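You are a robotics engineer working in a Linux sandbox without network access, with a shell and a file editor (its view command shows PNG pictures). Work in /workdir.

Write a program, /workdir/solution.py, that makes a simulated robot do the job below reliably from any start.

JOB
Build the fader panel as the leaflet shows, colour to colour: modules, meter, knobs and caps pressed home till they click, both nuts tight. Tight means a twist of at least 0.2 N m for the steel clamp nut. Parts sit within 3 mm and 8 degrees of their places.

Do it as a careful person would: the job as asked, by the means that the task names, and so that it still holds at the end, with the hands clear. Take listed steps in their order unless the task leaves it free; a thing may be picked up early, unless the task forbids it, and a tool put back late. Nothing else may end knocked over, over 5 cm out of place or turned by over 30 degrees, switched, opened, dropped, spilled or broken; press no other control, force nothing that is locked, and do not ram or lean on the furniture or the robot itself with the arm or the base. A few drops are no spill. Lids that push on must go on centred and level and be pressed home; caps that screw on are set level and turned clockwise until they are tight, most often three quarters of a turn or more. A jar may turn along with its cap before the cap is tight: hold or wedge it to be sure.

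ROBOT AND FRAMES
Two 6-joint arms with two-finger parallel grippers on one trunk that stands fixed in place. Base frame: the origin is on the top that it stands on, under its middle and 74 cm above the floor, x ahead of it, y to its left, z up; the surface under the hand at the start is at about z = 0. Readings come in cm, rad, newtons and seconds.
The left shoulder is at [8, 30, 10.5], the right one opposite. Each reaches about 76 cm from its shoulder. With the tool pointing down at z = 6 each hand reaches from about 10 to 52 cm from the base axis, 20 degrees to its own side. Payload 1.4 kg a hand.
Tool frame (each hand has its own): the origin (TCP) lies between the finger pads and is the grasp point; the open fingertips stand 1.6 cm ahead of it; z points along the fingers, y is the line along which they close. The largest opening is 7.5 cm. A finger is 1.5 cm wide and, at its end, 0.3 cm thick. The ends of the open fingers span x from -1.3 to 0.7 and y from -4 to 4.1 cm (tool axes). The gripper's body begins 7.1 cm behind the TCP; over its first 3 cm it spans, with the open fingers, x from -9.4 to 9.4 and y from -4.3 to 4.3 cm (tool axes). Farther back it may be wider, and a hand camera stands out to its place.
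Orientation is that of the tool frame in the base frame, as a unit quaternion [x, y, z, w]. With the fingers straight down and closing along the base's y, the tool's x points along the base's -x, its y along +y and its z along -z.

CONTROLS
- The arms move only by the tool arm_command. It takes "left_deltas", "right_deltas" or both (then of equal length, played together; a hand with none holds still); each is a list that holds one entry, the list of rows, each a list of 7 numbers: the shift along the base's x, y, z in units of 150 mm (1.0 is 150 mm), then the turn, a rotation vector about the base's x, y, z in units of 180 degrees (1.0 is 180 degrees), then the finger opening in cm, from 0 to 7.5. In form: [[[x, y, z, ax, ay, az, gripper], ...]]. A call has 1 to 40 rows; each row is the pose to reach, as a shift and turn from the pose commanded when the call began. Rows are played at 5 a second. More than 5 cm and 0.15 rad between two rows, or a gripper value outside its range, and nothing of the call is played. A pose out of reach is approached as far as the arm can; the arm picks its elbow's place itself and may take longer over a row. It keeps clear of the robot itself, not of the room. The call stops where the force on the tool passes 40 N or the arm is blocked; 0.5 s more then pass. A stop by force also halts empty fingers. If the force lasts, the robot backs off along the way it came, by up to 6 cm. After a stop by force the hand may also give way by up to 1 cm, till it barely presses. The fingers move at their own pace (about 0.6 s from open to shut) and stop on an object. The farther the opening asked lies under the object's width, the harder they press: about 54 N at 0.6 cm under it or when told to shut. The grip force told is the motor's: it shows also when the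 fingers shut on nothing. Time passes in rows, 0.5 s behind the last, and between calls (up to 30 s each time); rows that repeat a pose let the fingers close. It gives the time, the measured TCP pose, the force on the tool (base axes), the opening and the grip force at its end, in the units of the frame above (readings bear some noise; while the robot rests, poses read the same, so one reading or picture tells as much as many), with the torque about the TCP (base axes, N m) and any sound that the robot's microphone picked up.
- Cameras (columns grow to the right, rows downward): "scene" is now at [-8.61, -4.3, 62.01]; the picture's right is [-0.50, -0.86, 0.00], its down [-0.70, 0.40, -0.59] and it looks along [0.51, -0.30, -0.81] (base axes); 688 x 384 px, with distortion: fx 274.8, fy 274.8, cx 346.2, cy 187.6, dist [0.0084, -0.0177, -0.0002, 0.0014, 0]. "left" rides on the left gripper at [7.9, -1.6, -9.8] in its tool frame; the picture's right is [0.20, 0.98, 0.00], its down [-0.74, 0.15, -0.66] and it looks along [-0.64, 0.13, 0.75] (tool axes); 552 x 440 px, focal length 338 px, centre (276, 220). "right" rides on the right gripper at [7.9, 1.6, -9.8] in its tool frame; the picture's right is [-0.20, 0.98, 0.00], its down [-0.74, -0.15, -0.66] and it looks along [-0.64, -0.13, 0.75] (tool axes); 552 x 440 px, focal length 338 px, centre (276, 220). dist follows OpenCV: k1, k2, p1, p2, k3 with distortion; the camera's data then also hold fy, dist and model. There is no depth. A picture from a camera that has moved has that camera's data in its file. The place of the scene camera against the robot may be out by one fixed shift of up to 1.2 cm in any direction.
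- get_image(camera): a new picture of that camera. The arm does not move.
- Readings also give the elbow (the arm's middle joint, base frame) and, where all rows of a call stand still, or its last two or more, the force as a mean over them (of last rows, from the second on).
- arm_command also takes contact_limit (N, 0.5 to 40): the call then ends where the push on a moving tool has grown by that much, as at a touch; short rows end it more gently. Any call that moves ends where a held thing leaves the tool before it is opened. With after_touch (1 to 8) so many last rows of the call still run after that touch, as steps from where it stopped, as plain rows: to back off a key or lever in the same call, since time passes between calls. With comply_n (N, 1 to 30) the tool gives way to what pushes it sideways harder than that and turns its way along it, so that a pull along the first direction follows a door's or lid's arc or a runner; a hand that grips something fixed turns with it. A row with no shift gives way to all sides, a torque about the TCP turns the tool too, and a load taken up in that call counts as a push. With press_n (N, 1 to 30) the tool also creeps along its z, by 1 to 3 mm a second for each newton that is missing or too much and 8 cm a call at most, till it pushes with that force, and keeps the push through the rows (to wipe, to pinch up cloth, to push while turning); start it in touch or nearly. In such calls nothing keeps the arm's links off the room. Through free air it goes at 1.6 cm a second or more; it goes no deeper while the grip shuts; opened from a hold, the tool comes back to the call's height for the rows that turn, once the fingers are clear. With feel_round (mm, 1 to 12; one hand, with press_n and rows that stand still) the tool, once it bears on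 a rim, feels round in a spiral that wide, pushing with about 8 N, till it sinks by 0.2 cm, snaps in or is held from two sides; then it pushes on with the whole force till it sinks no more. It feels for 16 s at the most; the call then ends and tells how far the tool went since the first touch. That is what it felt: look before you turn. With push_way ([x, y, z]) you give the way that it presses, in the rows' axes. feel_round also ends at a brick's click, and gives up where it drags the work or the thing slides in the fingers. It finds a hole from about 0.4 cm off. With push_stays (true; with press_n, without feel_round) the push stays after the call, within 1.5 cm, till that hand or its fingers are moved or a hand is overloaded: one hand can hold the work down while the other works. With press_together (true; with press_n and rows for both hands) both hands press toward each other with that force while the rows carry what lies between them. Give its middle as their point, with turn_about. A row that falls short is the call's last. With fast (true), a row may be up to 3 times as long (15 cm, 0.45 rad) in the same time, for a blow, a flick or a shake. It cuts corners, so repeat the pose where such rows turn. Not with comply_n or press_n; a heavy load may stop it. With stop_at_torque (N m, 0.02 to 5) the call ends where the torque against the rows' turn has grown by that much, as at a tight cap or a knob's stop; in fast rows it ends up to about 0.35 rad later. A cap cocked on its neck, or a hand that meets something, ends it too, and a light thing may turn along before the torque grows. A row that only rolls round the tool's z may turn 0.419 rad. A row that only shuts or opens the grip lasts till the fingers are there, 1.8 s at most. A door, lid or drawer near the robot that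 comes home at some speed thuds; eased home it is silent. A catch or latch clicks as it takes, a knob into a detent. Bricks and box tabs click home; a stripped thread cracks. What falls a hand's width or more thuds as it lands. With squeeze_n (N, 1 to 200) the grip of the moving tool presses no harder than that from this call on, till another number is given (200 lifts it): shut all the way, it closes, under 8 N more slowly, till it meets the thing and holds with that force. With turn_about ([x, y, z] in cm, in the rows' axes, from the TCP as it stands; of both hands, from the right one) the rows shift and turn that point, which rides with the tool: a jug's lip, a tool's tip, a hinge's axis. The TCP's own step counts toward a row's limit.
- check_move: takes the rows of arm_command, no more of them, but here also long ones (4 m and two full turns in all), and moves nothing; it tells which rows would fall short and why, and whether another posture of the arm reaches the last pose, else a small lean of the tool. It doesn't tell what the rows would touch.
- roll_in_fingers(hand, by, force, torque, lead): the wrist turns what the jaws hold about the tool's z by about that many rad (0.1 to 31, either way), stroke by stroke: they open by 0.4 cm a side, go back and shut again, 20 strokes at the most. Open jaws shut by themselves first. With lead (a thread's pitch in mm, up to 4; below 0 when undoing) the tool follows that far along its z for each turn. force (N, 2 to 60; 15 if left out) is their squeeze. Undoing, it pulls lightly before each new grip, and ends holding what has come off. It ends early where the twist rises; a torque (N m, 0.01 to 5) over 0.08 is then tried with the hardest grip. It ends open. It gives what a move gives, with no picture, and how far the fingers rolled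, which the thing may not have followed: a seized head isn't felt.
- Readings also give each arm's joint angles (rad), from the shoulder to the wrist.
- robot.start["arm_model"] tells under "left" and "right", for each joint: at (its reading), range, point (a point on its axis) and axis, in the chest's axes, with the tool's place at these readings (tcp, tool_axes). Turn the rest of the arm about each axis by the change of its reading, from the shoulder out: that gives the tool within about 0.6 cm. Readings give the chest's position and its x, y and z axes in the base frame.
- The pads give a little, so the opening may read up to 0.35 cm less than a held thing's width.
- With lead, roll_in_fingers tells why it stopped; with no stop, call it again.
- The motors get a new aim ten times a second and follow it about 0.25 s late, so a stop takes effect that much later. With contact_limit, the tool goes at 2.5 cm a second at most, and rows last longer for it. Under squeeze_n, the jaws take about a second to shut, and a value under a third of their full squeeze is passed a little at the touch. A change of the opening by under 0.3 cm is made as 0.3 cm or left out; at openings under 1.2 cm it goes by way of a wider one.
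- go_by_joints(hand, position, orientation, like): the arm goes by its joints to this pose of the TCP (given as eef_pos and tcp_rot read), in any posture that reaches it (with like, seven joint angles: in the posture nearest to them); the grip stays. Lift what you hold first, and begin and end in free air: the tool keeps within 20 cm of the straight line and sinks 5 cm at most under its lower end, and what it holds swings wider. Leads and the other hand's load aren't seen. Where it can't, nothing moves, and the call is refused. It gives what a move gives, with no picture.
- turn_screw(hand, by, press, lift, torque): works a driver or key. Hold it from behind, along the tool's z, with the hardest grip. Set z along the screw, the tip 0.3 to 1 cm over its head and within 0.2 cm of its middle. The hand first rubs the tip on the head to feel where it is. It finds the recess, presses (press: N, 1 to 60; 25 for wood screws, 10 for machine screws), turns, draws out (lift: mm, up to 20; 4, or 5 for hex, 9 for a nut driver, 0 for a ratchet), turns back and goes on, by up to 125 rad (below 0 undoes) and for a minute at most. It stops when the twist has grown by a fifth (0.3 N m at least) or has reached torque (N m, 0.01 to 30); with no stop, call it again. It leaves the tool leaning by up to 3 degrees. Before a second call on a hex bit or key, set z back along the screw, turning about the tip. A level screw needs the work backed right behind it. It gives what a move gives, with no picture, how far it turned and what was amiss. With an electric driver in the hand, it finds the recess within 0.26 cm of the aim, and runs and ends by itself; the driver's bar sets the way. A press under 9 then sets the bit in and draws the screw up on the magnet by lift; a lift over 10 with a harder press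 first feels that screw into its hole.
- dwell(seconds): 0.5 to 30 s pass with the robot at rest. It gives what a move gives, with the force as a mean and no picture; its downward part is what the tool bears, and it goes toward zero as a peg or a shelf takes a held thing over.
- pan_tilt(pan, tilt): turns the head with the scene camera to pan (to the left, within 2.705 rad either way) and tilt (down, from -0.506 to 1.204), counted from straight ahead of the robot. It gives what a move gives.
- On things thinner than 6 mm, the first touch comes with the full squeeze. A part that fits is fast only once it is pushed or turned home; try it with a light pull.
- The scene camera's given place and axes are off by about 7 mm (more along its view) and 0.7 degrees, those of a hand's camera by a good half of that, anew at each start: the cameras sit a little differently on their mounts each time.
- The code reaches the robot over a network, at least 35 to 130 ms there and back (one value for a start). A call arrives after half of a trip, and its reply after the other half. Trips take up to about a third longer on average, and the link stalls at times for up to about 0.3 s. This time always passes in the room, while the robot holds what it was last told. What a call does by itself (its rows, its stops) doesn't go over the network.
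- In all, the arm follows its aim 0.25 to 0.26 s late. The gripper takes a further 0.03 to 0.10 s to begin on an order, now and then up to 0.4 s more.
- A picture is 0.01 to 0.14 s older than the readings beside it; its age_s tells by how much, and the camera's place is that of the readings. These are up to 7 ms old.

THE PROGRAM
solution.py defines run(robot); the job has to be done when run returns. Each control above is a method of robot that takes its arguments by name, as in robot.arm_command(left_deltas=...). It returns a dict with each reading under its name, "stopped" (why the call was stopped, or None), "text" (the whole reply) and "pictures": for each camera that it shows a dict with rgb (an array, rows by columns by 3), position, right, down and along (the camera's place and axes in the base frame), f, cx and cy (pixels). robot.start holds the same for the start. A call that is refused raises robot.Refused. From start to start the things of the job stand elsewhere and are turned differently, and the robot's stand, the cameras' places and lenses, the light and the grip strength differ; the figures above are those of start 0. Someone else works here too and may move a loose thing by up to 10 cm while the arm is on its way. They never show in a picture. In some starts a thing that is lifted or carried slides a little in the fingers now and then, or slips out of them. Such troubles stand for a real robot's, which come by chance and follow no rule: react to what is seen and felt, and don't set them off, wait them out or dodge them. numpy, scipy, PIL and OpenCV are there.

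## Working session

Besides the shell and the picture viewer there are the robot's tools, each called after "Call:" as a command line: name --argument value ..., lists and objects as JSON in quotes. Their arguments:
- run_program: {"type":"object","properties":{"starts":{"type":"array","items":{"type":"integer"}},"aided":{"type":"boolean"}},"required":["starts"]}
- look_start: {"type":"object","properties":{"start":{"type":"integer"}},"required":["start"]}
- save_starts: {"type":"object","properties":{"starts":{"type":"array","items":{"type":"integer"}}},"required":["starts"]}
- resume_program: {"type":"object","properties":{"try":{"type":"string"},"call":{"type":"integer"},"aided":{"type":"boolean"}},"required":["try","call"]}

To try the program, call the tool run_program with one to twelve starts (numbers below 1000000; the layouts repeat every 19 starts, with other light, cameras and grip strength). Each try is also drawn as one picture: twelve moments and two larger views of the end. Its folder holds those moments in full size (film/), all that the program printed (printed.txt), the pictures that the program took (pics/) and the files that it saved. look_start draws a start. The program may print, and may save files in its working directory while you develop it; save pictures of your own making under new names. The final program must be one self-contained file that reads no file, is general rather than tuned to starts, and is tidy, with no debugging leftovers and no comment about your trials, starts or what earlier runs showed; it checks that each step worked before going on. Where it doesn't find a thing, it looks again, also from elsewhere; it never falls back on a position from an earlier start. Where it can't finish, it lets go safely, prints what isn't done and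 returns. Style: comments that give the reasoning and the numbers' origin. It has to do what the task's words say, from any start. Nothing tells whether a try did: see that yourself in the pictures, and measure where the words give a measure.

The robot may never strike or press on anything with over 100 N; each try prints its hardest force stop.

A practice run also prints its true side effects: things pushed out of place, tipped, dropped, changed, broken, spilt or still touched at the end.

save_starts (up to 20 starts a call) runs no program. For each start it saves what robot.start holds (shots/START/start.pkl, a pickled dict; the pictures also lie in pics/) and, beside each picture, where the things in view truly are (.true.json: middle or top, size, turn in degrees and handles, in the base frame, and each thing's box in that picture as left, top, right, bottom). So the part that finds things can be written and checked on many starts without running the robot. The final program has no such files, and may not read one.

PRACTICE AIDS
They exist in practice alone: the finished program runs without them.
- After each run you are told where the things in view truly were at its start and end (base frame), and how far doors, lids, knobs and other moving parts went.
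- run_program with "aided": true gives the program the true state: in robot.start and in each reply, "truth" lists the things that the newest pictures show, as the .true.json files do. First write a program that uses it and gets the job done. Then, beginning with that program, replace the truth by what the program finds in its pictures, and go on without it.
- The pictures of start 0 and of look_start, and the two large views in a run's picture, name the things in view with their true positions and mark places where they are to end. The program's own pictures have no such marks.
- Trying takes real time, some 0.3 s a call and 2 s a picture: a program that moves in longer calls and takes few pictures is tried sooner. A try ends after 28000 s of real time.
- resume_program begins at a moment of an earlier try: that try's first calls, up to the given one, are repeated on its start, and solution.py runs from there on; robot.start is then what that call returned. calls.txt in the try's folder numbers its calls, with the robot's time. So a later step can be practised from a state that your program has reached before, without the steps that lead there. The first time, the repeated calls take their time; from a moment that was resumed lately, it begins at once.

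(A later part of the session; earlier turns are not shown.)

```bash
cd /workdir; cat src/h_look.py
```

```text
from g_grasp import *
from base import say  # DEV

# ---------------------------------------------------------------------------
# Getting about and looking round.
# ---------------------------------------------------------------------------


class Trouble(Exception):
    """A step went wrong in a way that a new try may mend."""


class Load:
    """A thing in the fingers. hold is its pose in the tool's frame, and origin the move that took it.

    One camera tells its distance only by its size, to a millimetre or two; farther is the
    correction along the line of sight that contacts at known heights have shown.
    """

    def __init__(self, thing, hold, origin, farther):
        self.thing, self.origin, self.width, self.farther = thing, origin, origin.width, farther
        # The pads centre it and turn its nearest axis along the way they close.
        across = hold[1, :3]
        k = np.argmax(np.abs(across))
        R = hold[:3, :3] if thing.kind.turns == 24 and k < 2 else (
            rotation(np.cross(hold[:3, k] * np.sign(across[k]), EY)) @ hold[:3, :3])
        self.point = min((grip[0] for grip in thing.kind.grips), key=lambda p: np.linalg.norm(apply(hold, p)))
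        self.hold = pose(apply(hold, self.point) * (1, 0, 1) - R @ self.point, R)
        self.gripped = self.seen = self.hold
        self.expect(self.hold, (0.25, 0.04, 0.15), (0.7, 2.5, 0.7))
        self.clearest = 0.8  # the best support that its fits have had

    def scatter_of(self, hold, shift, degrees):
        return spread(pose(apply(hold, self.point)), shift, np.array(degrees) * DEG)

    def expect(self, hold, shift, degrees):
        self.usual, self.scatter = hold, self.scatter_of(hold, shift, degrees)

    @property
    def points(self):
        return apply(self.hold, self.thing.kind.points)

    @property
    def firm(self):
        """Whether it still sits between the pads about as it was gripped."""
        slid = (apply(self.hold, self.point) - apply(self.gripped, self.point))[2]
        return slid < 0.45 and angle_between(self.hold[:3, 2], self.gripped[:3, 2]) < 15 * DEG

    def see(self, picture, mount, pressing):
        """Measures the hold. False if the thing isn't seen in the fingers."""
        back, first = inverse(mount), self.seen is self.gripped
        sight = unit(apply(back @ self.seen, self.point))

        def fitted(hold, scatter, tries):
            return best_fit(picture, self.thing.shape, back @ hold, carried(back, scatter), (), tries, self.clearest - 0.1)

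        def moved(fit):
            # Only a shift across the view counts: a thing's apparent size changes with the light.
            return np.linalg.norm(np.cross(apply(fit.T, self.point), sight)) > (0.35 if first else 0.14)

        fit = plain = fitted(self.usual, self.scatter, 2)
        if moved(fit) or fit.support < self.clearest - 0.1:
            # One camera can't tell a slide from a shift across its view, but things slide downwards.
            down = unit(-(picture.camera @ back)[2, :3] * (1, 0, 1))
            scatter = self.scatter_of(self.seen, (0.08 + 0.07 * first, 0.04, 0.08), (1, 3, 1))
            scatter[:3, :3] += 0.25 * np.outer(down, down)
            slid = fitted(shifted(self.seen, 0.3 * down), scatter, 5)
            if moved(slid) and slid.support > fit.support + (-0.05 if moved(fit) else 0.1):
                fit = slid
        # A touch may have swung it about the line between the pads. But while it is
        # pressed into its place, that place hides some of its edges.
        pivot, least = pose(apply(self.seen, self.point)), (10 if self.thing.kind.small else 2) * DEG
        for angle in (0, 20, -20, 40, -40, 60, -60, 80, -80):
            if fit.support < self.clearest - (0.45 if pressing else 0.3):
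                hold = pivot @ turn(angle * DEG * EY) @ inverse(pivot) @ self.seen
                swung = fitted(hold, self.scatter_of(hold, (0.4, 0.05, 0.3), (2, 9, 2)), 2)
                if swung.support > fit.support + 0.13 and angle_between(swung.T[:3, 2], plain.T[:3, 2]) > least:
                    fit = swung
        self.support = fit.support  # DEV
        if fit.support < (0.5 if moved(fit) else 0.4):
            return False
        self.seen, self.clearest = mount @ fit.T, max(self.clearest, fit.support)
        self.hold = mount @ shifted(fit.T, self.farther * sight)
        if fit is not plain:
            self.expect(self.seen, (0.15, 0.04, 0.12), (0.7, 2.5, 0.7))
            say('   refit', round(plain.support, 2))  # DEV
        return True

    def turn_over(self):
        """Notes that a nut is the other way up than was thought."""
        self.gripped = self.seen = self.hold = self.hold @ NUT_OVER
        self.expect(self.hold, (0.15, 0.04, 0.15), (0.7, 2.5, 0.7))

    def touches(self, picture, T, height):
        """Learns from a picture that showed it at T while it bore on something of known height."""
        sight = unit(apply(T, self.point) - picture.camera[:3, 3])
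        self.farther = float(np.clip(self.farther + 0.8 * (height - T[2, 3]) / sight[2], -0.3, 0.3))


class Scout:
    """Both arms, the bench, and all that it takes to know where things are."""

    # Half a module's length round each thing may be in the way after someone has moved it,
    # so long ways keep above the tallest of them.
    CLUTTER = box_solid((-100, -150, 0), (150, 150, MAT + 4.2))

    def __init__(self, robot):
        self.robot = robot
        self.arms = [Arm(robot, hand) for hand in ("left", "right")]
        self.random = np.random.default_rng(0)
        self.bench, self.planner, self.views = None, None, {}

    # -- Moving ---------------------------------------------------------------

    def surroundings(self, arm):
        """The solids in an arm's way, and those that it keeps out of on long ways."""
        other = next(a for a in self.arms if a is not arm)
        studs = box_solid((-10.2, -17.2, 0), (10.2, 11.2, STUD_TOP)).moved(self.bench.console)
        return self.bench.room + self.bench.solids() + arm_solids(other), [self.CLUTTER, studs]

    def obstacles(self, arm):
        return Obstacles(sum(self.surroundings(arm), []))

    def verify(self, arm):
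        """Raises Trouble if the last move was stopped or the load has gone."""
        if arm.load and arm.opening < arm.load.width - 0.6:
            self.lose(arm)
        if arm.reply["stopped"]:
            raise Trouble(f"the {arm.hand} arm was stopped: {arm.reply['stopped']}")

    def lose(self, arm):
        thing, arm.load = arm.load.thing, None
        self.bench.leads.append((arm.tool[:3, 3] * (1, 1, 0) + MAT * EZ, thing.colour or thing.kind))
        raise Trouble(f"the {thing} has left the fingers")

    def travel(self, arm, q, opening=None):
        """Takes an arm to joint readings by a free way, after the other one has made room."""
        for other in self.arms:
            if other is not arm and not other.parked:
                self.park(other)
        self.drive(arm, q, arm.grip if opening is None else opening)

    def drive(self, arm, q, opening):
        # A way that was barred is tried again higher up.
        for least in (0, 2, 4):
            legs = plan_way(arm, q, opening, *self.surroundings(arm), least)
            if legs is None:
                raise Trouble(f"no free way for the {arm.hand} arm")
            arm.parked = False
            if opening > arm.opening and legs[0] and guard_room(arm.chain, arm.here, opening) < 2:
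                # There is no room to open the fingers before the hand has risen.
                arm.cruise(legs[:1])
                self.verify(arm)
                legs = legs[1:]
            arm.grip = opening
            arm.cruise(legs)
            self.verify(arm)
            if np.abs(arm.q - q).max() < 0.07:
                return
            say('  fell short', arm.q - q)  # DEV
        raise Trouble(f"the {arm.hand} arm doesn't get there")

    def glide(self, arm, *goals, free=True):
        """Moves the tool along straight lines."""
        path, origin = [], arm.tool
        for goal in goals:
            part, origin = arm.line(goal, origin=origin), goal
            if part is None:
                raise Trouble(f"beyond the {arm.hand} arm's reach")
            path += part
        arm.follow(path, free=free)
        self.verify(arm)

    def rise(self, arm, height, way=EZ):
        arm.follow([raised(arm, arm.here, h, way) for h in np.linspace(0, height, int(height) + 2)[1:]])
        self.verify(arm)

    def park(self, arm):
        """Folds an arm high on its own side, as far out as the wall allows."""
        outward, obstacles = np.sign(arm.chain.foot[1]) * arm.chain.sign[0], self.obstacles(arm)
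        for heading in (50, 35, 20, 5):
            q = np.array([outward * heading * DEG, -0.11, 1.87, 1.38, np.pi / 2, 0])
            if obstacles.room(arm, q, OPEN) >= 3:
                break
        self.drive(arm, q, arm.grip)
        arm.parked = True

    # -- Taking pictures ------------------------------------------------------

    def look(self, arm, pressing=False):
        """A picture of the hand's camera, placed by the console where that is in view."""
        model, bench = arm.model, self.bench
        model.drift = np.eye(4)
        picture = arm.picture()
        if arm.load:
            picture.shows_load = arm.load.see(picture, model.mount, pressing)
            picture.blockers += [s.moved(inverse(model.mount) @ arm.load.hold) for s in arm.load.thing.shape.solids]
        T, covariance = model.prior(picture.state, bench.console)
        if pressing:
            # The joints give behind their encoders.
            covariance = covariance + spread(inverse(model.mount), 0.35, 1.0 * DEG)
        screens = [solid.moved(inverse(picture.camera)) for thing in bench.loose() for solid in thing.solids]
        fit = best_fit(picture, bench.built, T, covariance, screens, tries=6 if len(model.sightings) < 8 else 2)
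        sound = not pressing and fit.support > 0.6
        if fit.support < 0.62 and fit.count > 100 and len(model.sightings) >= 8:
            # Now and then the joints come to rest a centimetre off their readings.
            wide = best_fit(picture, bench.built, T, covariance + spread(inverse(model.mount), 0.7, 1.3 * DEG), screens, tries=3)
            if wide.support > fit.support + 0.12:
                fit, sound = wide, False
                say('   wide')  # DEV
        picture.anchored = fit.support > (0.6 if len(model.sightings) < 8 else 0.5) and fit.count > 60
        if picture.anchored:
            miss = gap(picture.camera @ inverse(model.mount), bench.console @ inverse(model.mount @ fit.T))  # DEV
            say('   look', arm.hand, round(fit.support, 2), fit.count, round(fit.strain, 1), miss[:3], miss[3:] / DEG, *(('load', round(arm.load.support, 2), apply(arm.load.hold, arm.load.point), gap(arm.load.usual, arm.load.hold)[3:] / DEG) if arm.load else ()))  # DEV
            if sound and (fit.strain < 7 or len(model.sightings) < 12):
                model.learn(picture.state, bench.console, fit)
            picture.camera = bench.console @ inverse(fit.T)
            model.drift = picture.camera @ inverse(arm.tool @ model.mount)
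        else:  # DEV
            say('   look', arm.hand, 'free', round(fit.support, 2), fit.count, *(('load', round(arm.load.support, 2), apply(arm.load.hold, arm.load.point), gap(arm.load.usual, arm.load.hold)[3:] / DEG) if arm.load else ()))  # DEV
        return picture

    def study(self, arm):
        picture = self.look(arm)
        self.bench.notice(picture)
        return picture

    def locate_console(self):
        """Finds the console with the scene camera, turning the head if it has to."""
        data, (pan, tilt) = self.robot.start["pictures"]["scene"], self.robot.start["head pan, tilt"]
        for turn_by in (0, 0, 0.4, -0.4, 0.8):
            picture = Picture(data)
            console = find_console(picture)
            if console is not None:
                self.bench = Bench(console, find_leaflet(picture, console))
                self.planner = Planner(self.bench, self.arms)
                return
            self.robot.pan_tilt(pan=pan + turn_by, tilt=tilt)
            data = self.robot.get_image(camera="scene")["pictures"]["scene"]
        raise Trouble("the console isn't in sight")

    def aimed_at(self, arm, point, distances, count):
        """Random readings with which the camera looks at a point from such a distance; the sight lines."""
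        yaw, tilt, distance = self.random.uniform((-np.pi, -0.25, distances[0]), (np.pi, 0.5, distances[1]), (count, 3)).T
        R = Rotation.from_euler("ZY", np.c_[yaw, -tilt]).as_matrix() @ DOWN
        sight = R @ arm.model.mount[:3, 2] * distance[:, None]
        q = arm.model.rough_readings(pose(point - sight - R @ arm.model.mount[:3, 3], R))
        good = arm.chain.leeway(q) > 0.07
        return q[good], sight[good]

    def see_fingers(self, arm):
        """The fingers show how the camera sits on the hand."""
        picture = arm.picture()
        picture.blockers = []
        fit = best_fit(picture, finger_shape(arm.hand, arm.opening), *arm.model.prior(None, np.eye(4)))
        say('   fingers', arm.opening, round(fit.support, 2))  # DEV
        if fit.support > 0.5:
            arm.model.learn(None, np.eye(4), fit)

    def calibrate(self, arm):
        """Looks at the console from the postures that tell most about the arm's errors."""
        console, model, obstacles = self.bench.console, arm.model, self.obstacles(arm)
        self.see_fingers(arm)
        views = []
        for distances in ((19, 30), (25, 45)):
            if len(views) < 30:
                readings, sights = self.aimed_at(arm, apply(console, (0, -2, DECK)), distances, 300)
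                views += [(q, np.linalg.norm(sight)) for q, sight in zip(readings[:70], sights)
                          if obstacles.room(arm, q, OPEN) > 1.5]

        def gain(view):
            q, distance = view
            _, J, scatter = model.expect((q, np.sign(q - arm.q)), console)
            learnt = np.linalg.slogdet(np.eye(6) + np.linalg.solve(scatter * (distance / 20) ** 2, J @ model.covariance @ J.T))[1]
            # The first view is a plain one that shows the whole console.
            return learnt - (3 * abs(q[5]) + abs(distance - 27) if not done else 0)

        done = 0
        for _ in range(min(12, len(views))):
            q, _ = views.pop(int(np.argmax([gain(view) for view in views])))
            try:
                self.travel(arm, q, (OPEN, 5, 3, 1.8, OPEN)[done])
            except Trouble:
                continue
            if self.look(arm).anchored:
                model.drift, done = np.eye(4), done + 1
                if done == 5:
                    say('calibrated', arm.hand, gap(model.design, model.mount)[:3], model.value[:6] / DEG, model.value[6:9])  # DEV
                    return
                if done > 1:
                    self.see_fingers(arm)
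        raise Trouble(f"the {arm.hand} camera doesn't find the console")

    def overviews(self, arm):
        """Postures high over the table, each with the cells of the bench's grid that it shows well."""
        if arm not in self.views:
            cells, obstacles, lens = self.bench.cells, self.obstacles(arm), arm.picture()
            screens, views = self.bench.room[2:] + self.bench.frame.solids, []
            # The hand points down, more or less, at any heading and roll.
            for q in self.random.uniform([-1.8, -0.4, 0.8, 0.9, 1.0, -1.95], [1.8, 0.7, 2.1, 1.48, 2.15, 1.95], (1200, 6)):
                T = arm.model.tool(q)
                if len(views) < 350 and 9 < T[2, 3] < 30 and T[2, 2] < -0.6 and obstacles.room(arm, q, OPEN) > 2:
                    lens.camera = T @ arm.model.mount
                    sight = cells - lens.camera[:3, 3]
                    distance = np.linalg.norm(sight, axis=1)
                    shown = (distance < 43) & (-sight[:, 2] > 0.6 * distance) & lens.inside(lens.pixel(cells), 18)
                    shown[shown] = lens.shows(cells[shown], screens, 0.5)
                    views.append((q, shown))
            self.views[arm] = views
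        return self.views[arm]

    def sweep(self, arm, interest, least, until=lambda: False):
        """Takes the overviews that show most of the interesting cells, whose interest then fades."""
        views = self.overviews(arm)
        for _ in range(10):
            worth = [interest @ shown - 2 * np.abs(q - arm.q).max() for q, shown in views]
            q, shown = views[int(np.argmax(worth))]
            if until() or (interest * (interest > 0.2)) @ shown < least:
                return
            del views[int(np.argmax(worth))]
            try:
                self.travel(arm, q, OPEN)
            except Trouble:
                continue
            self.study(arm)
            interest[shown] *= 0.1

    def survey(self):
        self.locate_console()
        bench = self.bench
        for arm in self.arms:
            self.park(arm)
        interest = np.ones(len(bench.cells))
        for arm in self.arms:
            self.calibrate(arm)
            # Each arm's errors tell a little about where the robot truly stands against the console.
            base = sum(a.model.value[Calibration.FOOT][:2] for a in self.arms) * 0.4
            bench.room = room_solids(bench.console, bench.leaflet, flat_pose(*base, 0))
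            share = np.where(bench.cells[:, 1] * arm.chain.foot[1] > 0, 1, 0.15 if arm is self.arms[0] else 1)
            mine = interest * share
            self.sweep(arm, mine, 5)
            interest = mine / share
        say('survey', [(str(t), t.middle.round(1).tolist(), round(t.doubt, 2)) for t in bench.things])  # DEV

    def inspect(self, point, earlier=()):
        return self.study(self.view(point, earlier))

    def view(self, point, earlier=()):
        """Brings a camera near a point, on another side than the earlier pictures were. Returns its arm."""
        options = []
        for arm in self.arms:
            readings, sights = self.aimed_at(arm, point, (16, 34), 600)
            costs = 0.25 * np.linalg.norm(sights, axis=1) + 0.3 * np.abs(readings - arm.q).max(axis=1) + arm.parked
            costs += 15 * arm.chain.overbend(readings)
            for picture in earlier:
                costs += 6 * np.maximum(unit(sights) @ unit(point - picture.camera[:3, 3]) - 0.6, 0)
            options += [(cost, arm, q, sight) for cost, q, sight in zip(costs, readings, sights)]
        screens = Obstacles(self.bench.room[1:] + [s for s in self.bench.solids() if s.clearance(point) > 0.7])
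        obstacles = {arm: self.obstacles(arm) for arm in self.arms}
        for _, arm, q, sight in sorted(options, key=lambda option: option[0])[:200]:
            line = point + 0.5 * EZ - np.linspace(0.05, 0.8, 25)[:, None] * sight
            if screens.clearance(line) > 0.3 and obstacles[arm].room(arm, q, OPEN) > 0.5:
                self.travel(arm, q, OPEN)
                return arm
        raise Trouble("no view of that place")

    def find(self, kind, colour):
        """A loose part of this kind: known already, or looked for where there are signs of it, then everywhere."""
        bench, tried = self.bench, []

        def known():
            return [thing for thing in bench.all_of(kind, colour) if not thing.seated]

        for search in range(3):
            for _ in range(8):
                if known():
                    return known()[0]
                # A cap of that colour may have been taken for another kind.
                signs = [(t.middle, t.views) for t in bench.loose() if t.kind in CAPS and t.colour == colour
                         and kind in CAPS and (not t.sure or t.doubt > 0.3 or len(bench.all_of(t.kind, colour)) > 1)]
                signs = [(point, []) for point, what in bench.leads[::-1] if what in (kind, colour or kind)
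                         and all(np.linalg.norm((point - t.middle)[:2]) > 2.5 for t in bench.things)] + signs
                signs = [s for s in signs if sum(np.linalg.norm(s[0] - point) < 3 for point in tried) < 2]
                if not signs:
                    break
                point, views = signs[0]
                tried.append(point)
                say(' inspect', point)  # DEV
                try:
                    self.inspect(point, views)
                except Trouble:
                    tried.append(point)
            bench.leads = [lead for lead in bench.leads if all(np.linalg.norm(lead[0] - point) > 3 for point in tried)]
            # Who moves a thing leaves it within 10 cm.
            last = bench.last_seen.get((kind, colour))
            near = np.ones(len(bench.cells)) if last is None or search else (
                np.linalg.norm((bench.cells - last)[:, :2], axis=1) < 14) * 3.0
            say(' sweep', search, last)  # DEV
            for arm in sorted(self.arms, key=lambda a: np.linalg.norm(near @ bench.cells / near.sum() - a.chain.foot)):
                self.sweep(arm, near, 4, known)
        if known():
            return known()[0]
        raise Trouble(f"the {colour + ' ' if colour else ''}{kind.name} is nowhere to be seen")
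```

```bash
cd /workdir; cat src/g_grasp.py src/i_hands.py
```

```text
from f_find import *

# ---------------------------------------------------------------------------
# Which arm takes a part, how, and where it goes next.
# Costs are in rough units of risk: 1 is a noticeably worse grip or posture.
# ---------------------------------------------------------------------------

PITCHES = np.arange(-36, 37, 6) * DEG  # beyond this the gripper's body comes down on the table
CANTS = np.array([0, 12, -12, 24, -24]) * DEG  # beyond this the upper finger misses even a knob
SKEWS = np.array([0, 14, -14, 28, -28]) * DEG
RELEASE = 0.9  # how much wider than a part the fingers open to let go of it
LOOK = 4.0  # from this far behind the grip, the fingers no longer hide the part


class Move:
    """An arm takes a thing from the tool pose pick, with the fingers that far open.

    It comes from the readings hover along down. held is the thing's pose once the pads have squared it.
    """

    def __init__(self, arm, pick, held, hover, down, width, opening, cost):
        self.arm, self.pick, self.held, self.hover, self.down = arm, pick, held, hover, down
        self.width, self.opening, self.cost, self.direct = width, opening, cost, True


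def strain(arm, poses, rise):
    """The cost of coming near the joints' ends at these poses or that far above them; infinite beyond reach."""
    low, high = (arm.model.rough_readings(T) for T in (poses, shifted(poses, rise * EZ)))
    leeway = np.minimum(arm.chain.leeway(low), arm.chain.leeway(high))
    return np.where(leeway > 0.045, 6 * np.maximum(0.2 - leeway, 0) + 12 * arm.chain.overbend(high), np.inf)


def cheapest(costs, most):
    """The indices of the lowest finite costs, in their order."""
    order = np.argsort(costs, axis=None)[:most]
    return zip(*np.unravel_index(order[np.isfinite(costs.flat[order])], costs.shape))


def fallen(thing, T, level):
    """A part as it comes to lie when it is let go at T: on the face that is lowest."""
    kind, up = thing.kind, T[2, :3]
    R = T[:3, :3] @ rotation(unit(np.cross(np.eye(3)[np.argmax(np.abs(up))] * np.sign(up), up))
                             * np.arccos(min(1.0, np.abs(up).max())))
    T = pose(apply(T, kind.middle) - R @ kind.middle, R)
    return Thing(kind, thing.colour, shifted(T, (level - apply(T, kind.corners)[:, 2].min()) * EZ))


class Picks:
    """The tool poses from which the fingers can take a thing as it lies.

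    The hand may pitch about the line along which it closes. With a cant it also leans along
    that line, away from the robot's own body, and tips a small part as it closes. As a last
    resort it takes a part by an end, or comes skewed about the vertical and turns it with the pads.
    """

    def __init__(self, thing, obstacles, failed=(), cants=(0,), last_resort=False):
        self.thing, self.obstacles = thing, obstacles
        self.failed = [move for move in failed if np.linalg.norm(move.pick[:3, 3] - thing.middle) < 3]
        self.fitting = {}
        self.own = None if thing.kind.small else Obstacles(thing.solids)
        kind, T = thing.kind, thing.pose
        corners = apply(T, kind.corners)
        asides = (0, 0.35, -0.35) + (0.7, -0.7) * last_resort
        skews = SKEWS if last_resort and (kind.turns < 24 or abs(T[2, 2]) < 0.9) else (0,)
        pitch, aside, short = (v.ravel() for v in np.meshgrid(PITCHES, asides, (0, 0.3, 0.7)))
        poses, grabs, costs, self.ways = [np.zeros((0, 4, 4))], [np.zeros((0, 4, 4))], [[]], []
        for (point, axis, width), side, cant, skew in itertools.product(kind.grips, (1, -1), cants, skews):
            middle, y = apply(T, point), side * T[:3, :3] @ axis
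            if abs(y[2]) > (0.1 if kind.turns == 24 and axis[2] == 0 else 0.3 if cant else 0.6):
                continue
            # Across its length, a part would jam between the pads by its corners instead of turning.
            if skew and np.ptp(corners @ unit(np.cross(y, EZ))) < width - 0.15:
                continue
            # The fingertips' lower corner stays 0.25 cm above the thing's underside.
            depth = ((corners - middle) @ unit(y * y[2] - EZ)).max() - 0.25
            depth = min(kind.bite, depth - (width / 2 + 0.7) * abs(np.sin(cant))) - short
            tipping = pose(middle, rotation(skew * EZ) @ rotation(cant * unit(np.cross(y, EZ)))) @ pose(-middle)
            y = tipping[:3, :3] @ y
            down = unit(y * y[2] - EZ)
            z = np.outer(np.cos(pitch), down) + np.outer(np.sin(pitch), np.cross(y, down))
            R = np.stack([np.cross(y, z), np.broadcast_to(y, z.shape), z], axis=-1)
            bite = (depth - np.maximum(*((x - aside) * -np.sin(pitch) for x in (0.73, -0.54)))) / np.cos(pitch)
            held_at = np.c_[aside, 0 * aside, TIP - bite]
            enough = bite > -0.3
            poses.append(pose(middle - (R @ held_at[..., None])[..., 0], R)[enough])
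            grabs.append(inverse(tipping @ T) @ poses[-1])  # the tool in the thing's frame
            costs.append((2 * np.abs(aside) + 2 * short + 3 * np.maximum(0.3 - bite, 0) + 3 * abs(y[2])
                          + 2 * abs(cant) + 3 * abs(skew)
                          + 0.3 * (axis is not kind.grips[0][1] and kind.turns < 4) + 0.3 * abs(point[1]))[enough])
            self.ways += [(down, width, (width + 1.4 * abs(np.sin(skew))) / np.cos(skew))] * enough.sum()
        self.poses, self.grabs, self.costs = (np.concatenate(part) for part in (poses, grabs, costs))

    def turn_to(self, T):
        """0 for the poses that are turned like T, up to 2 for those that are turned right round."""
        return np.abs(3 - np.einsum("nij,ij->n", self.poses[:, :3, :3], T[:3, :3])) / 2

    def cost_for(self, arm):
        cost = self.costs + strain(arm, self.poses, 2.0)
        some = np.isfinite(cost)
        if some.any():
            room = guard_room(arm.chain, arm.model.rough_readings(self.poses[some]), 3.0)
            # The command leads the tool by some millimetres, and the guard is known to a few more.
            cost[some] += np.where(room > 0, 0.4 * np.maximum(2.5 - room, 0) + 5 * np.maximum(1.2 - room, 0), np.inf)
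        # A plan should stay the same when it is made anew on the way, but not when it has failed.
        return cost + 0.25 * np.sqrt(self.turn_to(arm.tool)) + sum(
            1.2 * np.exp(-self.turn_to(move.pick) / 0.08) for move in self.failed if move.arm is arm)

    def fit(self, i):
        """(opening, added cost) with which the fingers get round the thing, or None."""
        if i not in self.fitting:
            T, self.fitting[i] = self.poses[i], None
            for spare, margin, cost in ((1.6, 0.4, 0), (1.1, 0.2, 0.4), (0.7, 0.05, 1.2)):
                opening = min(OPEN, self.ways[i][2] + spare)
                if self.obstacles.admit(T, opening, margin) and (not self.own or self.own.admit(T, opening, 0)):
                    self.fitting[i] = opening, cost
                    break
        return self.fitting[i]

    def move(self, arm, i, cost):
        """The move for one of the poses, if the arm gets there."""
        T, (down, width, _), fit = self.poses[i], self.ways[i], self.fit(i)
        q = fit and arm.reaches(T, 0.03)
        if q is None or self.obstacles.room(arm, q, fit[0]) <= 0:
            return None
        options = []
        # Near the robot's own body there is more room along the fingers than straight above.
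        for way in (down, T[:3, 2]):
            hover = arm.reaches(shifted(T, -LOOK * way), 0.03)
            if hover is None or arm.chain.overbend(hover) > 0:
                hover = raised(arm, q, LOOK, -way)
            options.append((min(self.obstacles.room(arm, hover, fit[0]), 1.5), hover, way))
        room, hover, down = max(options, key=lambda option: option[0])
        if room < 0.3 or hover is q:
            return None
        return Move(arm, T, T @ inverse(self.grabs[i]), hover, down, width, fit[0], cost + fit[1] + 1.5 - room)


class Planner:
    def __init__(self, bench, arms):
        self.bench, self.arms, self.failed = bench, arms, []

    def obstacles(self, but=None):
        return Obstacles(self.bench.room + self.bench.blocks + self.bench.solids(but))

    @staticmethod
    def home_costs(arm, kind, grabs, home):
        """For each grab (the tool in the part's frame) and each of the part's like turns: tool pose and cost."""
        places = home @ kind.spins @ grabs[:, None]
        lean = np.arccos(np.clip(-grabs[:, 2, 2], -1, 1))
        cost = np.where(lean < 27 * DEG, (lean / (14 * DEG)) ** 2, np.inf)
        cost = np.repeat(cost[:, None], kind.turns, axis=1)
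        some = np.isfinite(cost[:, 0])
        cost[some] += strain(arm, places[some], kind.brim - kind.seat + 0.6)
        return places, cost

    def way_home(self, arm, home):
        """The pose at home in which the held thing is best put in, or None."""
        thing = arm.load.thing
        places, costs = self.home_costs(arm, thing.kind, inverse(arm.load.hold)[None], home)
        obstacles = self.obstacles()
        for _, k in cheapest(costs, 24):
            if obstacles.admit(shifted(places[0, k], 0.15 * EZ), arm.opening + RELEASE, 0.1):
                return home @ thing.kind.spins[k]
        return None

    def direct(self, picks, home):
        """The best move that takes a thing straight home, or None."""
        kind, best = picks.thing.kind, None
        for arm in self.arms:
            first = picks.cost_for(arm)
            some = np.flatnonzero(np.isfinite(first))
            places, costs = self.home_costs(arm, kind, picks.grabs[some], home)
            costs += first[some, None]
            for i, in cheapest(costs.min(axis=1), 200):
                if best and costs[i].min() >= best.cost:
                    break
                width = picks.ways[some[i]][1]
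                cost = picks.fit(some[i]) and next((costs[i, k] for k, in cheapest(costs[i], 8)
                                                    if picks.obstacles.admit(places[i, k], width + RELEASE, 0.15)), None)
                move = cost is not None and picks.move(arm, some[i], cost)
                if move and (not best or move.cost < best.cost):
                    best = move
        return best

    @staticmethod
    def set_down_costs(kind, grabs):
        """For each grab and each pitch of the tool: the cost of letting go of the part like that."""
        ups = np.array([tool_pose(np.zeros(3), 0, pitch)[2, :3] for pitch in PITCHES])
        tilt = np.arccos(np.clip(grabs[:, 2, :3] @ ups.T, -1, 1))
        # Up to 33 degrees a part falls upright; with more it is only a step on the way.
        askew = np.abs(tilt - np.pi / 2 * np.rint(tilt / (np.pi / 2)))
        return (np.where(askew < 33 * DEG, (askew / (18 * DEG)) ** 2, np.inf) + (PITCHES / (30 * DEG)) ** 2
                + 8 * np.rint(tilt / (np.pi / 2)))

    def spots(self, thing, home, obstacles):
        """Free places on board and table, and the cost of each: they should be handy for the arm nearest home."""
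        points = apply(self.bench.console, self.bench.GRID[self.bench.GRID[:, 0] > -22])
        points[:, 2] = self.bench.ground(points)
        level = np.ptp(self.bench.ground(points[:, None] + 2.5 * self.bench.AROUND), axis=1) == 0
        room = np.min([solid.clearance(points + 0.4 * EZ) for solid in obstacles.solids[2:]], axis=0)
        radius = min((np.linalg.norm((points - arm.chain.foot)[:, :2], axis=1) for arm in self.arms),
                     key=lambda r: r[np.argmin(np.linalg.norm(points - home[:3, 3], axis=1))])
        cost = (0.1 * np.maximum(np.abs(radius - 31) - 5, 0) + 0.4 * np.maximum(6 - room, 0)
                + 0.01 * np.linalg.norm(points - thing.middle, axis=1))
        free = level & (room > 3.5)
        return points[free], cost[free]

    def set_down(self, arm, thing, grab, width, home):
        """(cost, tool pose) for laying a held thing down where it can be taken better; None if there is no place."""
        kind, obstacles = thing.kind, self.obstacles(thing)
        spots, spot_costs = self.spots(thing, home, obstacles)
        pitch_costs = self.set_down_costs(kind, grab[None])[0]
        tools, costs = [], []
        for j, in cheapest(pitch_costs, 3):
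            R = turned(tool_pose(np.zeros(3), 0, PITCHES[j])[:3, :3], 18)
            middle = R @ apply(inverse(grab), kind.middle)
            middle[:, 2] = (apply(inverse(grab), kind.corners) @ R[0, 2]).min()
            tools.append(pose(spots[:, None] - middle, R))
            costs.append(pitch_costs[j] + spot_costs[:, None] + strain(arm, tools[-1], 2.0)
                         + np.where(guard_room(arm.chain, arm.model.rough_readings(tools[-1]).reshape(-1, 6), 4.0) > 3,
                                    0, np.inf).reshape(len(spots), -1))
        if not costs:
            return None
        # A little chance keeps the candidates from being all alike.
        tools, costs = np.array(tools), np.array(costs)
        others, found, trials = Obstacles(obstacles.solids[2:]), [], 0
        for index in cheapest(costs + np.random.default_rng(0).random(costs.shape), 1500):
            T = tools[index] @ inverse(grab)
            points = apply(T, kind.points)
            if (np.ptp(self.bench.ground(points)) > 0 or others.clearance(points) < 1.2
                    or not obstacles.admit(shifted(tools[index], 0.1 * EZ), width + RELEASE, 0.5)):
                continue
            lying = fallen(thing, T, spots[index[1], 2])
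            onward = self.direct(Picks(lying, obstacles), home) if lying.upright else None
            found.append((costs[index] + (onward.cost if onward else 8 + spot_costs[index[1]]), tools[index]))
            trials += 4 if onward or not lying.upright else 1
            if trials >= 24:
                break
        return min(found, key=lambda f: f[0], default=None)

    def plan(self, thing, home):
        """The best move with a thing, or None."""
        body = [np.zeros(3)] + [arm.chain.foot for arm in self.arms]
        cramped = thing.kind.small and np.linalg.norm((body - thing.middle)[:, :2], axis=1).min() < 13
        picks = functools.partial(Picks, thing, self.obstacles(thing), self.failed)
        best = self.choose(picks(CANTS if cramped else (0,)), home)
        if thing.kind.small and (best is None or best.cost > 15):
            best = self.choose(picks(CANTS, last_resort=True), home) or best
        return best

    def choose(self, picks, home):
        """The best of the picks: straight home, or else to a place from where the thing gets there."""
        thing = picks.thing
        best = self.direct(picks, home)
        for arm in self.arms:
            later = self.set_down_costs(thing.kind, picks.grabs).min(axis=1, initial=np.inf)
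            first, tried = picks.cost_for(arm) + 3.5, []  # a second handling has its own risk
            for i, in cheapest(first + later, 2500):
                if len(tried) == 3 or best and first[i] + later[i] >= best.cost:
                    break
                if any(np.abs(picks.poses[i, :3, :3] - R).max() < 0.08 for R in tried):
                    continue
                move = picks.move(arm, i, first[i])
                if move:
                    tried.append(move.pick[:3, :3])
                    rest = self.set_down(arm, thing, picks.grabs[i], move.width, home)
                    move.cost, move.direct = move.cost + (rest[0] if rest else np.inf), False
                    if rest and (not best or move.cost < best.cost):
                        best = move
        return best
from h_look import *

# ---------------------------------------------------------------------------
# Taking parts and laying them down.
# ---------------------------------------------------------------------------


class Hands(Scout):
    HOVER = 3.0  # the hand leaves straight upward by this much

    def __init__(self, robot):
        super().__init__(robot)
        self.farther = {}  # for each hand and kind, the corrections of the parts that went home

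    def approach(self, kind, colour, home):
        """Brings a hand over a part, until the look from there confirms the plan."""
        arm, picture, second_looks = None, None, 0
        for attempt in range(9):
            thing = self.find(kind, colour)
            move = self.planner.plan(thing, home)
            say(' plan', thing, thing.middle, round(np.degrees(np.arccos(np.clip(thing.pose[2, 2], -1, 1)))), round(thing.doubt, 2), thing.sure, move and (move.arm.hand, move.direct, round(move.cost, 1), round(np.degrees(np.arccos(-move.pick[2, 2]))), move.opening))  # DEV
            fresh = picture in thing.views[:1]
            if move is None and second_looks > 2:
                break
            if move is None or fresh and not thing.sure and second_looks < 2:
                arm, picture, second_looks = None, self.inspect(thing.middle, thing.views), second_looks + 1
                continue
            shift, twist = np.linalg.norm(gap(move.arm.tool, move.arm.model.tool(move.hover)).reshape(2, 3), axis=1)
            there = arm is move.arm and shift < 1.5 and twist < 0.35
            if there and fresh:
                return thing, move
            if there:
                self.planner.failed.append(move)
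                arm = None
                continue
            # If each look changes the plan, the same arm's last one has to do.
            settled = fresh and arm is move.arm and attempt >= 5
            arm = move.arm
            try:
                self.travel(arm, move.hover, move.opening)
            except Trouble:
                self.planner.failed += [move, move]
                raise
            if settled:
                return thing, move
            picture = self.study(arm)
        raise Trouble(f"no sure way to take the {thing}")

    def take(self, kind, colour, home):
        thing, move = self.approach(kind, colour, home)
        arm = move.arm
        arm.grip = move.opening
        self.glide(arm, shifted(move.pick, -2.0 * move.down), move.pick)
        arm.settle(move.pick, (0.15, 0.15, 0.1), 1.5 * DEG, tries=3)
        say(' at pick', gap(move.pick, arm.tool)[:3], arm.force)  # DEV
        self.bench.forget(thing)
        if np.linalg.norm(gap(move.pick, arm.tool)[:3]) < 0.5:
            hold = inverse(arm.tool) @ move.held
            arm.set_grip(0, squeeze_n=200)
            say(' gripped', arm.opening, move.width)  # DEV
            # The pads give by about a millimetre.
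            if abs(arm.opening - move.width + 0.08) < 0.3:
                arm.load = Load(thing, hold, move, np.median(self.farther.get((arm.hand, kind), [0.0])))
                self.rise(arm, self.HOVER, -move.down)
                self.watch(arm)
                return arm
        self.let_go(arm, move.opening, -move.down)
        self.planner.failed.append(move)
        self.bench.leads.append((thing.middle, colour or kind))
        raise Trouble(f"the fingers didn't get the {thing} as planned")

    def watch(self, arm, pressing=False):
        """A look that has to show the load in the fingers."""
        self.verify(arm)
        picture = self.look(arm, pressing)
        if not picture.shows_load:
            raise Trouble(f"the {arm.load.thing} isn't seen in the fingers")
        return picture

    def let_go(self, arm, opening, way=EZ):
        arm.load = None
        arm.relax()
        arm.set_grip(opening)
        self.rise(arm, self.HOVER, way)

    def lay_down(self, arm, home):
        """Lays the load on a free place, turned as far upright as the hand can."""
        load = arm.load
        for _ in range(4):
            found = self.planner.set_down(arm, load.thing, inverse(load.hold), load.width, home)
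            if found is None:
                break
            T = found[1] @ load.hold
            self.travel(arm, raised(arm, arm.model.readings(found[1]), self.HOVER))
            self.study(arm)
            moved = np.linalg.norm(gap(T, found[1] @ load.hold).reshape(2, 3), axis=1) > (0.4, 0.1)
            points = apply(T, load.thing.kind.points)
            if not moved.any() and Obstacles(self.bench.solids()).clearance(points) > 0.8:
                say(' lay down at', apply(T, load.thing.kind.middle), round(np.degrees(np.arccos(np.clip(T[2, 2], -1, 1)))), round(found[0], 1))  # DEV
                return self.release_at(arm, T @ inverse(load.hold), self.bench.ground(points).max())
        self.put_back(arm)

    def put_back(self, arm):
        """Returns the load to where it was taken from."""
        load, move = arm.load, arm.load.origin
        self.travel(arm, move.hover)
        sunk = load.thing.level - apply(move.pick, load.points)[:, 2].min()
        say(' put back', sunk)  # DEV
        self.release_at(arm, shifted(move.pick, max(sunk, 0) * EZ), load.thing.level, -move.down)

    def release_at(self, arm, goal, level, way=EZ):
        load = arm.load
        T = goal @ load.hold
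        # Commanded 2 mm too deep, the soft arm sets it down with about 2 N.
        self.glide(arm, shifted(goal, 1.5 * way), shifted(goal, -0.2 * EZ), free=False)
        self.let_go(arm, load.width + RELEASE + 0.6, way)
        self.bench.things.append(fallen(load.thing, T, level))
        self.study(arm)

    def free_hands(self, home):
        """After trouble: gets whatever is held safely out of the fingers."""
        for arm in self.arms:
            for way in (lambda: self.lay_down(arm, home), lambda: self.put_back(arm), lambda: self.put_back(arm)):
                if arm.load:
                    try:
                        way()
                    except Trouble as trouble:
                        say('TROUBLE in freeing', trouble)  # DEV
                        continue
```

```bash
cd /workdir; cat src/j_job.py
```

```text
from i_hands import *

# ---------------------------------------------------------------------------
# Putting the parts in.
# ---------------------------------------------------------------------------


class Fitter(Hands):
    # Where a part is aimed at each try, in units of its play: later tries search round the best guess.
    SEARCH = [np.zeros(3)] * 4 + [(1 + k / 8) * rotation(2.4 * k * EZ)[0] for k in range(12)]
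    PRESSES = (13, 20, 27, 33)  # N: push fits take up to about 25, and a call stops at 40

    def aim(self, arm, T):
        """Brings the load just above T, by the pictures. Returns its height over it."""
        load, kind = arm.load, arm.load.thing.kind
        reach = np.abs(kind.feet).max(axis=0) + 1e-6
        # A small part may lean a little, which leaves the last corrections to the wrist with its shorter lever.
        twist = np.minimum(np.array([0.1 / reach[1], 0.1 / reach[0], 0.7 * kind.play / reach.max()]),
                           (2.0 if kind.small else 1.3) * DEG)
        for attempt in range(8):
            self.watch(arm)
            if not load.firm:
                raise Trouble(f"the {load.thing} has shifted in the fingers")
            point = load.hold[:3, 3]
            height = (arm.tool @ load.hold)[2, 3] - T[2, 3]
            landing = arm.model.tool(arm.lowered(arm.here, point, height)) @ load.hold
            miss = max(np.linalg.norm((apply(landing, kind.feet) - apply(T, kind.feet))[:, :2], axis=1).max() / kind.play,
                       np.abs(gap(T, landing)[3:5] / twist[:2]).max() / 1.8)
            say('  aim', round(miss, 1), round(height, 2), gap(T, landing)[:2], gap(T, landing)[3:] / DEG)  # DEV
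            # The joints stick and slip by about a millimetre, so the wish for precision is eased by and by.
            if 0.1 < height < 1.0 and miss < 1 + 0.15 * attempt or attempt == 7:
                return height
            q = arm.reaches(T @ inverse(load.hold), 0.015)
            if q is None:
                raise Trouble(f"the {load.thing} sits too badly in the fingers")
            goal = arm.model.tool(arm.lowered(q, point, -np.clip(height, 0.45, 0.65)))
            if np.linalg.norm(gap(arm.tool, goal)[:3]) > 1.0:
                self.glide(arm, goal)
            arm.settle(goal, (0.8 * kind.play, 0.8 * kind.play, 0.3), twist, point, tries=4)

    def gauge(self, arm):
        """The picture and pose of a load that bears on something, and the height of its highest foot."""
        drift = arm.model.drift
        picture = self.watch(arm, pressing=True)
        T, arm.model.drift = arm.tool @ arm.load.hold, drift
        return picture, T, apply(T, arm.load.thing.kind.feet)[:, 2].max()

    def push(self, arm, T, force):
        """Pushes the load, which is about at T, straight down."""
        q = arm.model.readings(T @ inverse(arm.load.hold))
        arm.command([arm.pushing(arm.here if q is None else q, arm.load.hold[:3, 3], force)], free=False)

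    def enter(self, arm, brim, height):
        """Lowers the load on its recess or post. False if it stays on top."""
        load, kind = arm.load, arm.load.thing.kind
        # Commanded 7 mm past the brim, the arm presses with about 5 N if the part doesn't go in.
        arm.follow([arm.lowered(arm.here, load.hold[:3, 3], share * (height + 0.7)) for share in (0.5, 1)], free=False)
        picture, T, top = self.gauge(arm)
        say(' ## dip', kind.name, gap(brim, T)[:3], round(top - kind.brim, 2), gap(brim, T)[3:] / DEG, arm.force, round(load.farther, 2))  # DEV
        if kind.small and top > kind.brim - 0.25 and np.linalg.norm(gap(brim, T)[:2]) < 2 * kind.play:
            self.push(arm, brim, 12)
            picture, T, top = self.gauge(arm)
            say(' ## firm', kind.name, gap(brim, T)[:3], round(top - kind.brim, 2), gap(brim, T)[3:] / DEG, arm.force)  # DEV
        if top < kind.brim - 0.25:
            return True
        if kind.small and picture.anchored:
            load.touches(picture, T, kind.brim)
        return False

    def slide_home(self, arm, target, clicks):
        """Takes a load that has entered all the way down. False if it sticks or doesn't click."""
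        load, kind = arm.load, arm.load.thing.kind
        end = shifted(target, THREAD * EZ) if kind is NUT else target
        if kind not in CAPS:
            arm.follow(arm.line(shifted(end, -0.15 * EZ) @ inverse(load.hold), 0.6) or [arm.here], free=False)
            self.push(arm, end, 4)
            _, T, top = self.gauge(arm)
            say(' ## slid', kind.name, gap(end, T)[:3], round(top - end[2, 3], 2), gap(end, T)[3:] / DEG, arm.force)  # DEV
            # The catch of a push fit begins 2 mm above its seat.
            if top > end[2, 3] + {BAR: 0.3, NUT: 0.45}.get(kind, 0.6):
                return False
            if kind is NUT and top < end[2, 3] - 0.33:
                # Only when it is upside down does it slide past the start of the thread.
                self.rise(arm, self.HOVER)
                load.turn_over()
                raise Trouble("the nut is upside down")
        if kind not in (BAR, NUT):
            for force in self.PRESSES:
                if arm.clicks == clicks and not arm.reply["stopped"]:
                    self.push(arm, target, force)
                    say('  press', force, arm.force)  # DEV
            if not arm.aim_known:
                arm.relax()
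            self.push(arm, target, 1)
            picture, T, top = self.gauge(arm)
            say(' ## home', kind.name, arm.hand, gap(target, T)[:3], round(top - kind.seat, 2), gap(target, T)[3:] / DEG, 'cam', picture.camera[:3, :3].T @ gap(target, T)[:3], round(load.farther, 2))  # DEV
            if arm.clicks == clicks or top > kind.seat + 0.35:
                return False
            if kind.small and picture.anchored:
                load.touches(picture, T, kind.seat)
                self.farther.setdefault((arm.hand, kind), []).append(load.farther)
        return True

    def put_in(self, arm, target):
        load = arm.load
        thing, kind = load.thing, load.thing.kind
        brim = shifted(target, (kind.brim - kind.seat) * EZ)
        self.travel(arm, raised(arm, arm.model.readings(brim @ inverse(load.hold)), 1.6))
        obstacles, stuck = self.planner.obstacles(), 0
        for offset in self.SEARCH:
            height = self.aim(arm, shifted(brim, kind.play * offset))
            if stuck == 3 or not obstacles.admit(shifted(target, 0.3 * EZ) @ inverse(load.hold), arm.opening + 0.4, 0):
                break
            above, clicks = arm.lowered(arm.here, load.hold[:3, 3], height - 0.55), arm.clicks
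            if self.enter(arm, brim, height):
                if self.slide_home(arm, target, clicks):
                    self.let_go(arm, load.width + RELEASE)
                    return self.confirm(arm, thing, shifted(target, THREAD * EZ) if kind is NUT else target)
                stuck += 1
                arm.follow(arm.line(arm.model.tool(above), 0.6) or [above], free=False)
            else:
                arm.follow([above], free=False)
        raise Trouble(f"the {thing} doesn't go in")

    def confirm(self, arm, thing, target):
        """Checks that a part has stayed in its place after the fingers have left."""
        bench = self.bench
        for again in (False, True):
            if again:
                arm = self.view(apply(target, thing.kind.mark), [picture])
            picture = self.look(arm)
            T = inverse(picture.camera) @ target
            fit = best_fit(picture, thing.shape, T, spread(T, (0.05, 0.05, 0.2), 1.0 * DEG), bench.screens(picture), tries=2)
            miss = gap(target, picture.camera @ fit.T)
            say(' confirm', thing, round(fit.support, 2), fit.count, miss[:3], miss[3:] / DEG)  # DEV
            if fit.support > 0.4 and np.abs(miss[:3]).max() < 0.35:
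                bench.seat(thing, target)
                return thing
        # It may be perched there, at a height where it would not be looked for.
        fit = best_fit(picture, thing.shape, T, spread(T, 0.5, 8 * DEG), bench.screens(picture))
        if fit.support > 0.6:
            perched = Thing(thing.kind, thing.colour, thing.kind.plain(picture.camera @ fit.T), flat=False)
            perched.level = apply(perched.pose, thing.kind.corners)[:, 2].min()
            bench.things.append(perched)
        bench.leads.append((apply(target, thing.kind.middle), thing.colour or thing.kind))
        raise Trouble(f"the {thing} hasn't stayed in its place")


# ---------------------------------------------------------------------------
# The nuts.
# ---------------------------------------------------------------------------

THREAD = 0.6  # a nut slides down its stud until it is this far above the bar
PITCH = 0.1  # and then sinks by this much with each turn


class Screwing:
    """A nut on its stud, and the stroke with which an arm turns it: tool poses, clockwise round its axis."""

    STEPS = 48  # to a full turn
    PAD = np.array([0.05, 0, 1.0])  # the point between the pads that is on the nut's axis
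    WIDE = 4.6  # the opening that clears the nut on the quick way back
    # N m as read. The joints' friction adds up to 0.1 to the 0.2 that is asked for; the grip slips at 0.8.
    SNUG, TIGHT = 0.28, 0.48

    def __init__(self, job, nut, arm):
        self.job, self.nut, self.heights, self.turns = job, nut, [THREAD], 0.0
        self.seat = pose((*nut.pose[:2, 3], NUT.seat), nut.pose[:3, :3])
        obstacles, best = job.planner.obstacles(nut), -np.inf
        for other, pitch in itertools.product(job.arms, PITCHES[2:-2]):
            R = turned(tool_pose(np.zeros(3), 0, pitch)[:3, :3], self.STEPS)[::-1]
            # The fingertips pass 4 mm over the bar.
            poses = pose(self.seat[:3, 3] + 0.88 * EZ - R @ self.PAD, R)
            readings = other.model.rough_readings(poses)
            good = other.chain.leeway(readings) > 0.07
            good[good] = [obstacles.room(other, q, self.WIDE) > 0.1 for q in readings[good]]
            runs = np.cumprod([np.roll(good, -k) for k in range(self.STEPS)], axis=0).sum(axis=0)
            merit = runs.max() - abs(pitch) / (4 * DEG) + 4 * (other is arm)
            if runs.max() > 4 and merit > best:
                best, self.arm, self.poses = merit, other, np.roll(poses, -np.argmax(runs), axis=0)[:runs.max()]
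        if best == -np.inf:
            raise Trouble("there is no room to turn the nut")
        say(' ring', self.arm.hand, len(self.poses), round(np.degrees(np.arccos(-self.poses[0][2, 2]))))  # DEV

    @property
    def height(self):
        """Over the bar. One picture tells it to a millimetre, so the last five are carried on by the turns."""
        return float(np.median(self.heights[-5:]))

    def path(self, steps, depth=0.0):
        """The readings at these steps of the stroke, which may be fractions."""
        # The last picture's correction holds for one roll of the hand only.
        self.arm.model.drift = np.eye(4)
        poses = [pose(self.seat[:3, 3]) @ turn(-2 * np.pi * step / self.STEPS * EZ)
                 @ shifted(self.poses[0], -self.seat[:3, 3] - depth * EZ) for step in steps]
        return [self.arm.chain.within(self.arm.model.readings(T), 0.04) for T in poses]

    def take_hold(self, force):
        """Brings the open fingers to the stroke's beginning, measures the nut's height and grips it."""
        arm, job = self.arm, self.job
        if np.linalg.norm(apply(arm.tool, self.PAD) - self.seat[:3, 3] - EZ) > 1.5:
            q = self.path([0])[0]
            job.travel(arm, raised(arm, q, job.HOVER), self.WIDE)
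            arm.follow([raised(arm, q, height) for height in (2.4, 1.8, 1.2, 0.6)] + [q])
            job.verify(arm)
        else:
            arm.set_grip(self.WIDE)
            step = np.argmax(np.einsum("nij,ij->n", self.poses[:, :3, :3], arm.tool[:3, :3]))
            arm.follow(self.path(np.linspace(step, 0, step // 3 + 2)[1:]), free=False, fast=True)
            job.verify(arm)
            arm.rest()
        picture = job.look(arm)
        T = inverse(picture.camera) @ self.nut.pose
        fit = best_fit(picture, self.nut.shape, T, spread(T, (0.04, 0.04, 0.25), 1 * DEG), tries=2)
        if fit.support > 0.5 and picture.anchored:
            self.heights.append((picture.camera @ fit.T)[2, 3] - NUT.seat)
        say('  nut', round(fit.support, 2), round(self.heights[-1], 2), round(self.height, 2), apply(arm.model.mount @ fit.T, (0, 0, 0.75)))  # DEV
        job.bench.seat(self.nut, shifted(self.seat, max(self.height, 0) * EZ))
        arm.settle(self.poses[0], (0.3, 0.3, 0.2), 4 * DEG, self.PAD, tries=2)
        arm.set_grip(0, squeeze_n=force)
        if abs(arm.opening - 2.45) > 0.35:
            raise Trouble("the fingers aren't on the nut")

    def turn(self, first, last, depth=0.0, **options):
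        """Turns the gripped nut from one step to another. Returns the clockwise twist that it then bears."""
        arm = self.arm
        rows = int(np.ceil(abs(last - first) / (3 if options.get("fast") else 1)))
        arm.follow(self.path(np.linspace(first, last, rows + 1)[1:], depth), free=False, **options)
        say('  turn', round(last, 1), arm.reply[arm.hand + '_wrist_torque'], arm.force, arm.opening)  # DEV
        self.job.verify(arm)
        turns = (last - first) / self.STEPS
        self.heights, self.turns = [height - PITCH * turns for height in self.heights], self.turns + turns
        return arm.reply[arm.hand + "_wrist_torque"][2]

    def run_down(self):
        """Spins the nut to two turns above the bar with a light grip, which slips before it can strain the thread."""
        for _ in range(9 * self.STEPS // len(self.poses)):
            # Once the thread has taken, the count of turns is a second guard against going too far.
            if self.height < 0.25 or self.height < 0.42 and self.turns > 4.4:
                return
            self.take_hold(12)
            # While the thread has yet to take, the nut is turned slowly and pushed down with about 3 N.
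            starting = self.height > THREAD - 0.06
            self.turns = min(self.turns, 1.0) if starting else self.turns
            self.turn(0, len(self.poses) - 1, 0.15 * (self.height > THREAD - 0.1), fast=not starting)
        raise Trouble("the nut doesn't go down")

    def tighten(self, limit):
        """Turns the nut with the hardest grip, in steps that get shorter as the twist grows, until it bears limit."""
        for _ in range(6 * self.STEPS // len(self.poses)):
            self.take_hold(200)
            at, step = 0.0, 0.5
            while at + step <= len(self.poses) - 1:
                twist, at = self.turn(at, at + step), at + step
                if twist >= limit:
                    if self.height > 0.32:
                        raise Trouble("the nut jams above the bar")
                    self.heights = [0.0] * 5
                    return
                step = 0.5 if twist > 0.3 else 1 if twist > 0.14 else min(2 * step, 4)
        raise Trouble("the nut doesn't get tight")

    def screw(self, limit=None):
        """Runs the nut down and, given a twist, tightens it; then the hand leaves."""
        for left in (3, 2, 1, 0):
            try:
                self.run_down()
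                if limit:
                    self.tighten(limit)
                return
            except Trouble as trouble:
                say('TROUBLE', trouble)  # DEV
                if not left:
                    raise
            finally:
                self.job.let_go(self.arm, self.WIDE)


# ---------------------------------------------------------------------------
# The job.
# ---------------------------------------------------------------------------


class Job(Fitter):
    def __init__(self, robot):
        super().__init__(robot)
        self.done, self.nuts, self.tight = set(), [], False

    def install(self, kind, colour, home):
        """Fetches a part and puts it in; one that lies badly is first laid down better. False if that fails."""
        troubles = 0
        for _ in range(12):
            try:
                arm = self.take(kind, colour, home)
                target = self.planner.way_home(arm, home) if arm.load.origin.direct and arm.load.firm else None
                if target is None:
                    self.lay_down(arm, home)
                    continue
                thing = self.put_in(arm, target)
            except Trouble as trouble:
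                say('TROUBLE', trouble)  # DEV
                self.free_hands(home)
                troubles += 1
                if troubles == 5:
                    break
                continue
            if kind is NUT:
                self.nuts.append(Screwing(self, thing, arm))
                self.robot.snapshot(self, 'screw')  # DEV
                self.nuts[-1].screw(Screwing.SNUG if len(self.nuts) == 2 else None)
            return True
        return False

    def work(self):
        if self.bench is None:  # DEV
            self.survey()
        for step in STEPS:
            # A part that fails gets another turn after the others of its step.
            for part in step * 2:
                kind, colour, x, y = part
                if part not in self.done:
                    self.robot.snapshot(self, f'{colour} {kind.name}')  # DEV
                    if self.install(kind, colour, self.bench.console @ flat_pose(x, y, kind.seat)):
                        self.done.add(part)
            if not self.done.issuperset(step):
                raise Trouble("the leaflet's next step can't be begun")
            if len(self.nuts) == 2 and not self.tight:
                # Only now that both are down: one nut alone would lever the bar up over the modules' edge.
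                for nut in self.nuts:
                    nut.screw(Screwing.TIGHT)
                self.tight = True

    def withdraw(self):
        """Leaves both hands empty and clear of the work."""
        if self.bench:
            self.free_hands(self.bench.console)
            for arm in self.arms * 2:
                if not arm.parked:
                    with contextlib.suppress(Trouble):
                        self.park(arm)

    def undone(self):
        names = [f"{colour or ''} {kind.name}".strip() for step in STEPS for kind, colour, *place in step
                 if (kind, colour, *place) not in self.done]
        return names + ["tightening the nuts"] * (not self.tight)


def run(robot):
    job = Job(robot)
    try:
        job.work()
    except (Trouble, robot.Refused) as trouble:
        print("Stopped:", trouble)
    finally:
        job.withdraw()
    print("Not done: " + ", ".join(job.undone()) if job.undone() else "The panel is built.")
```

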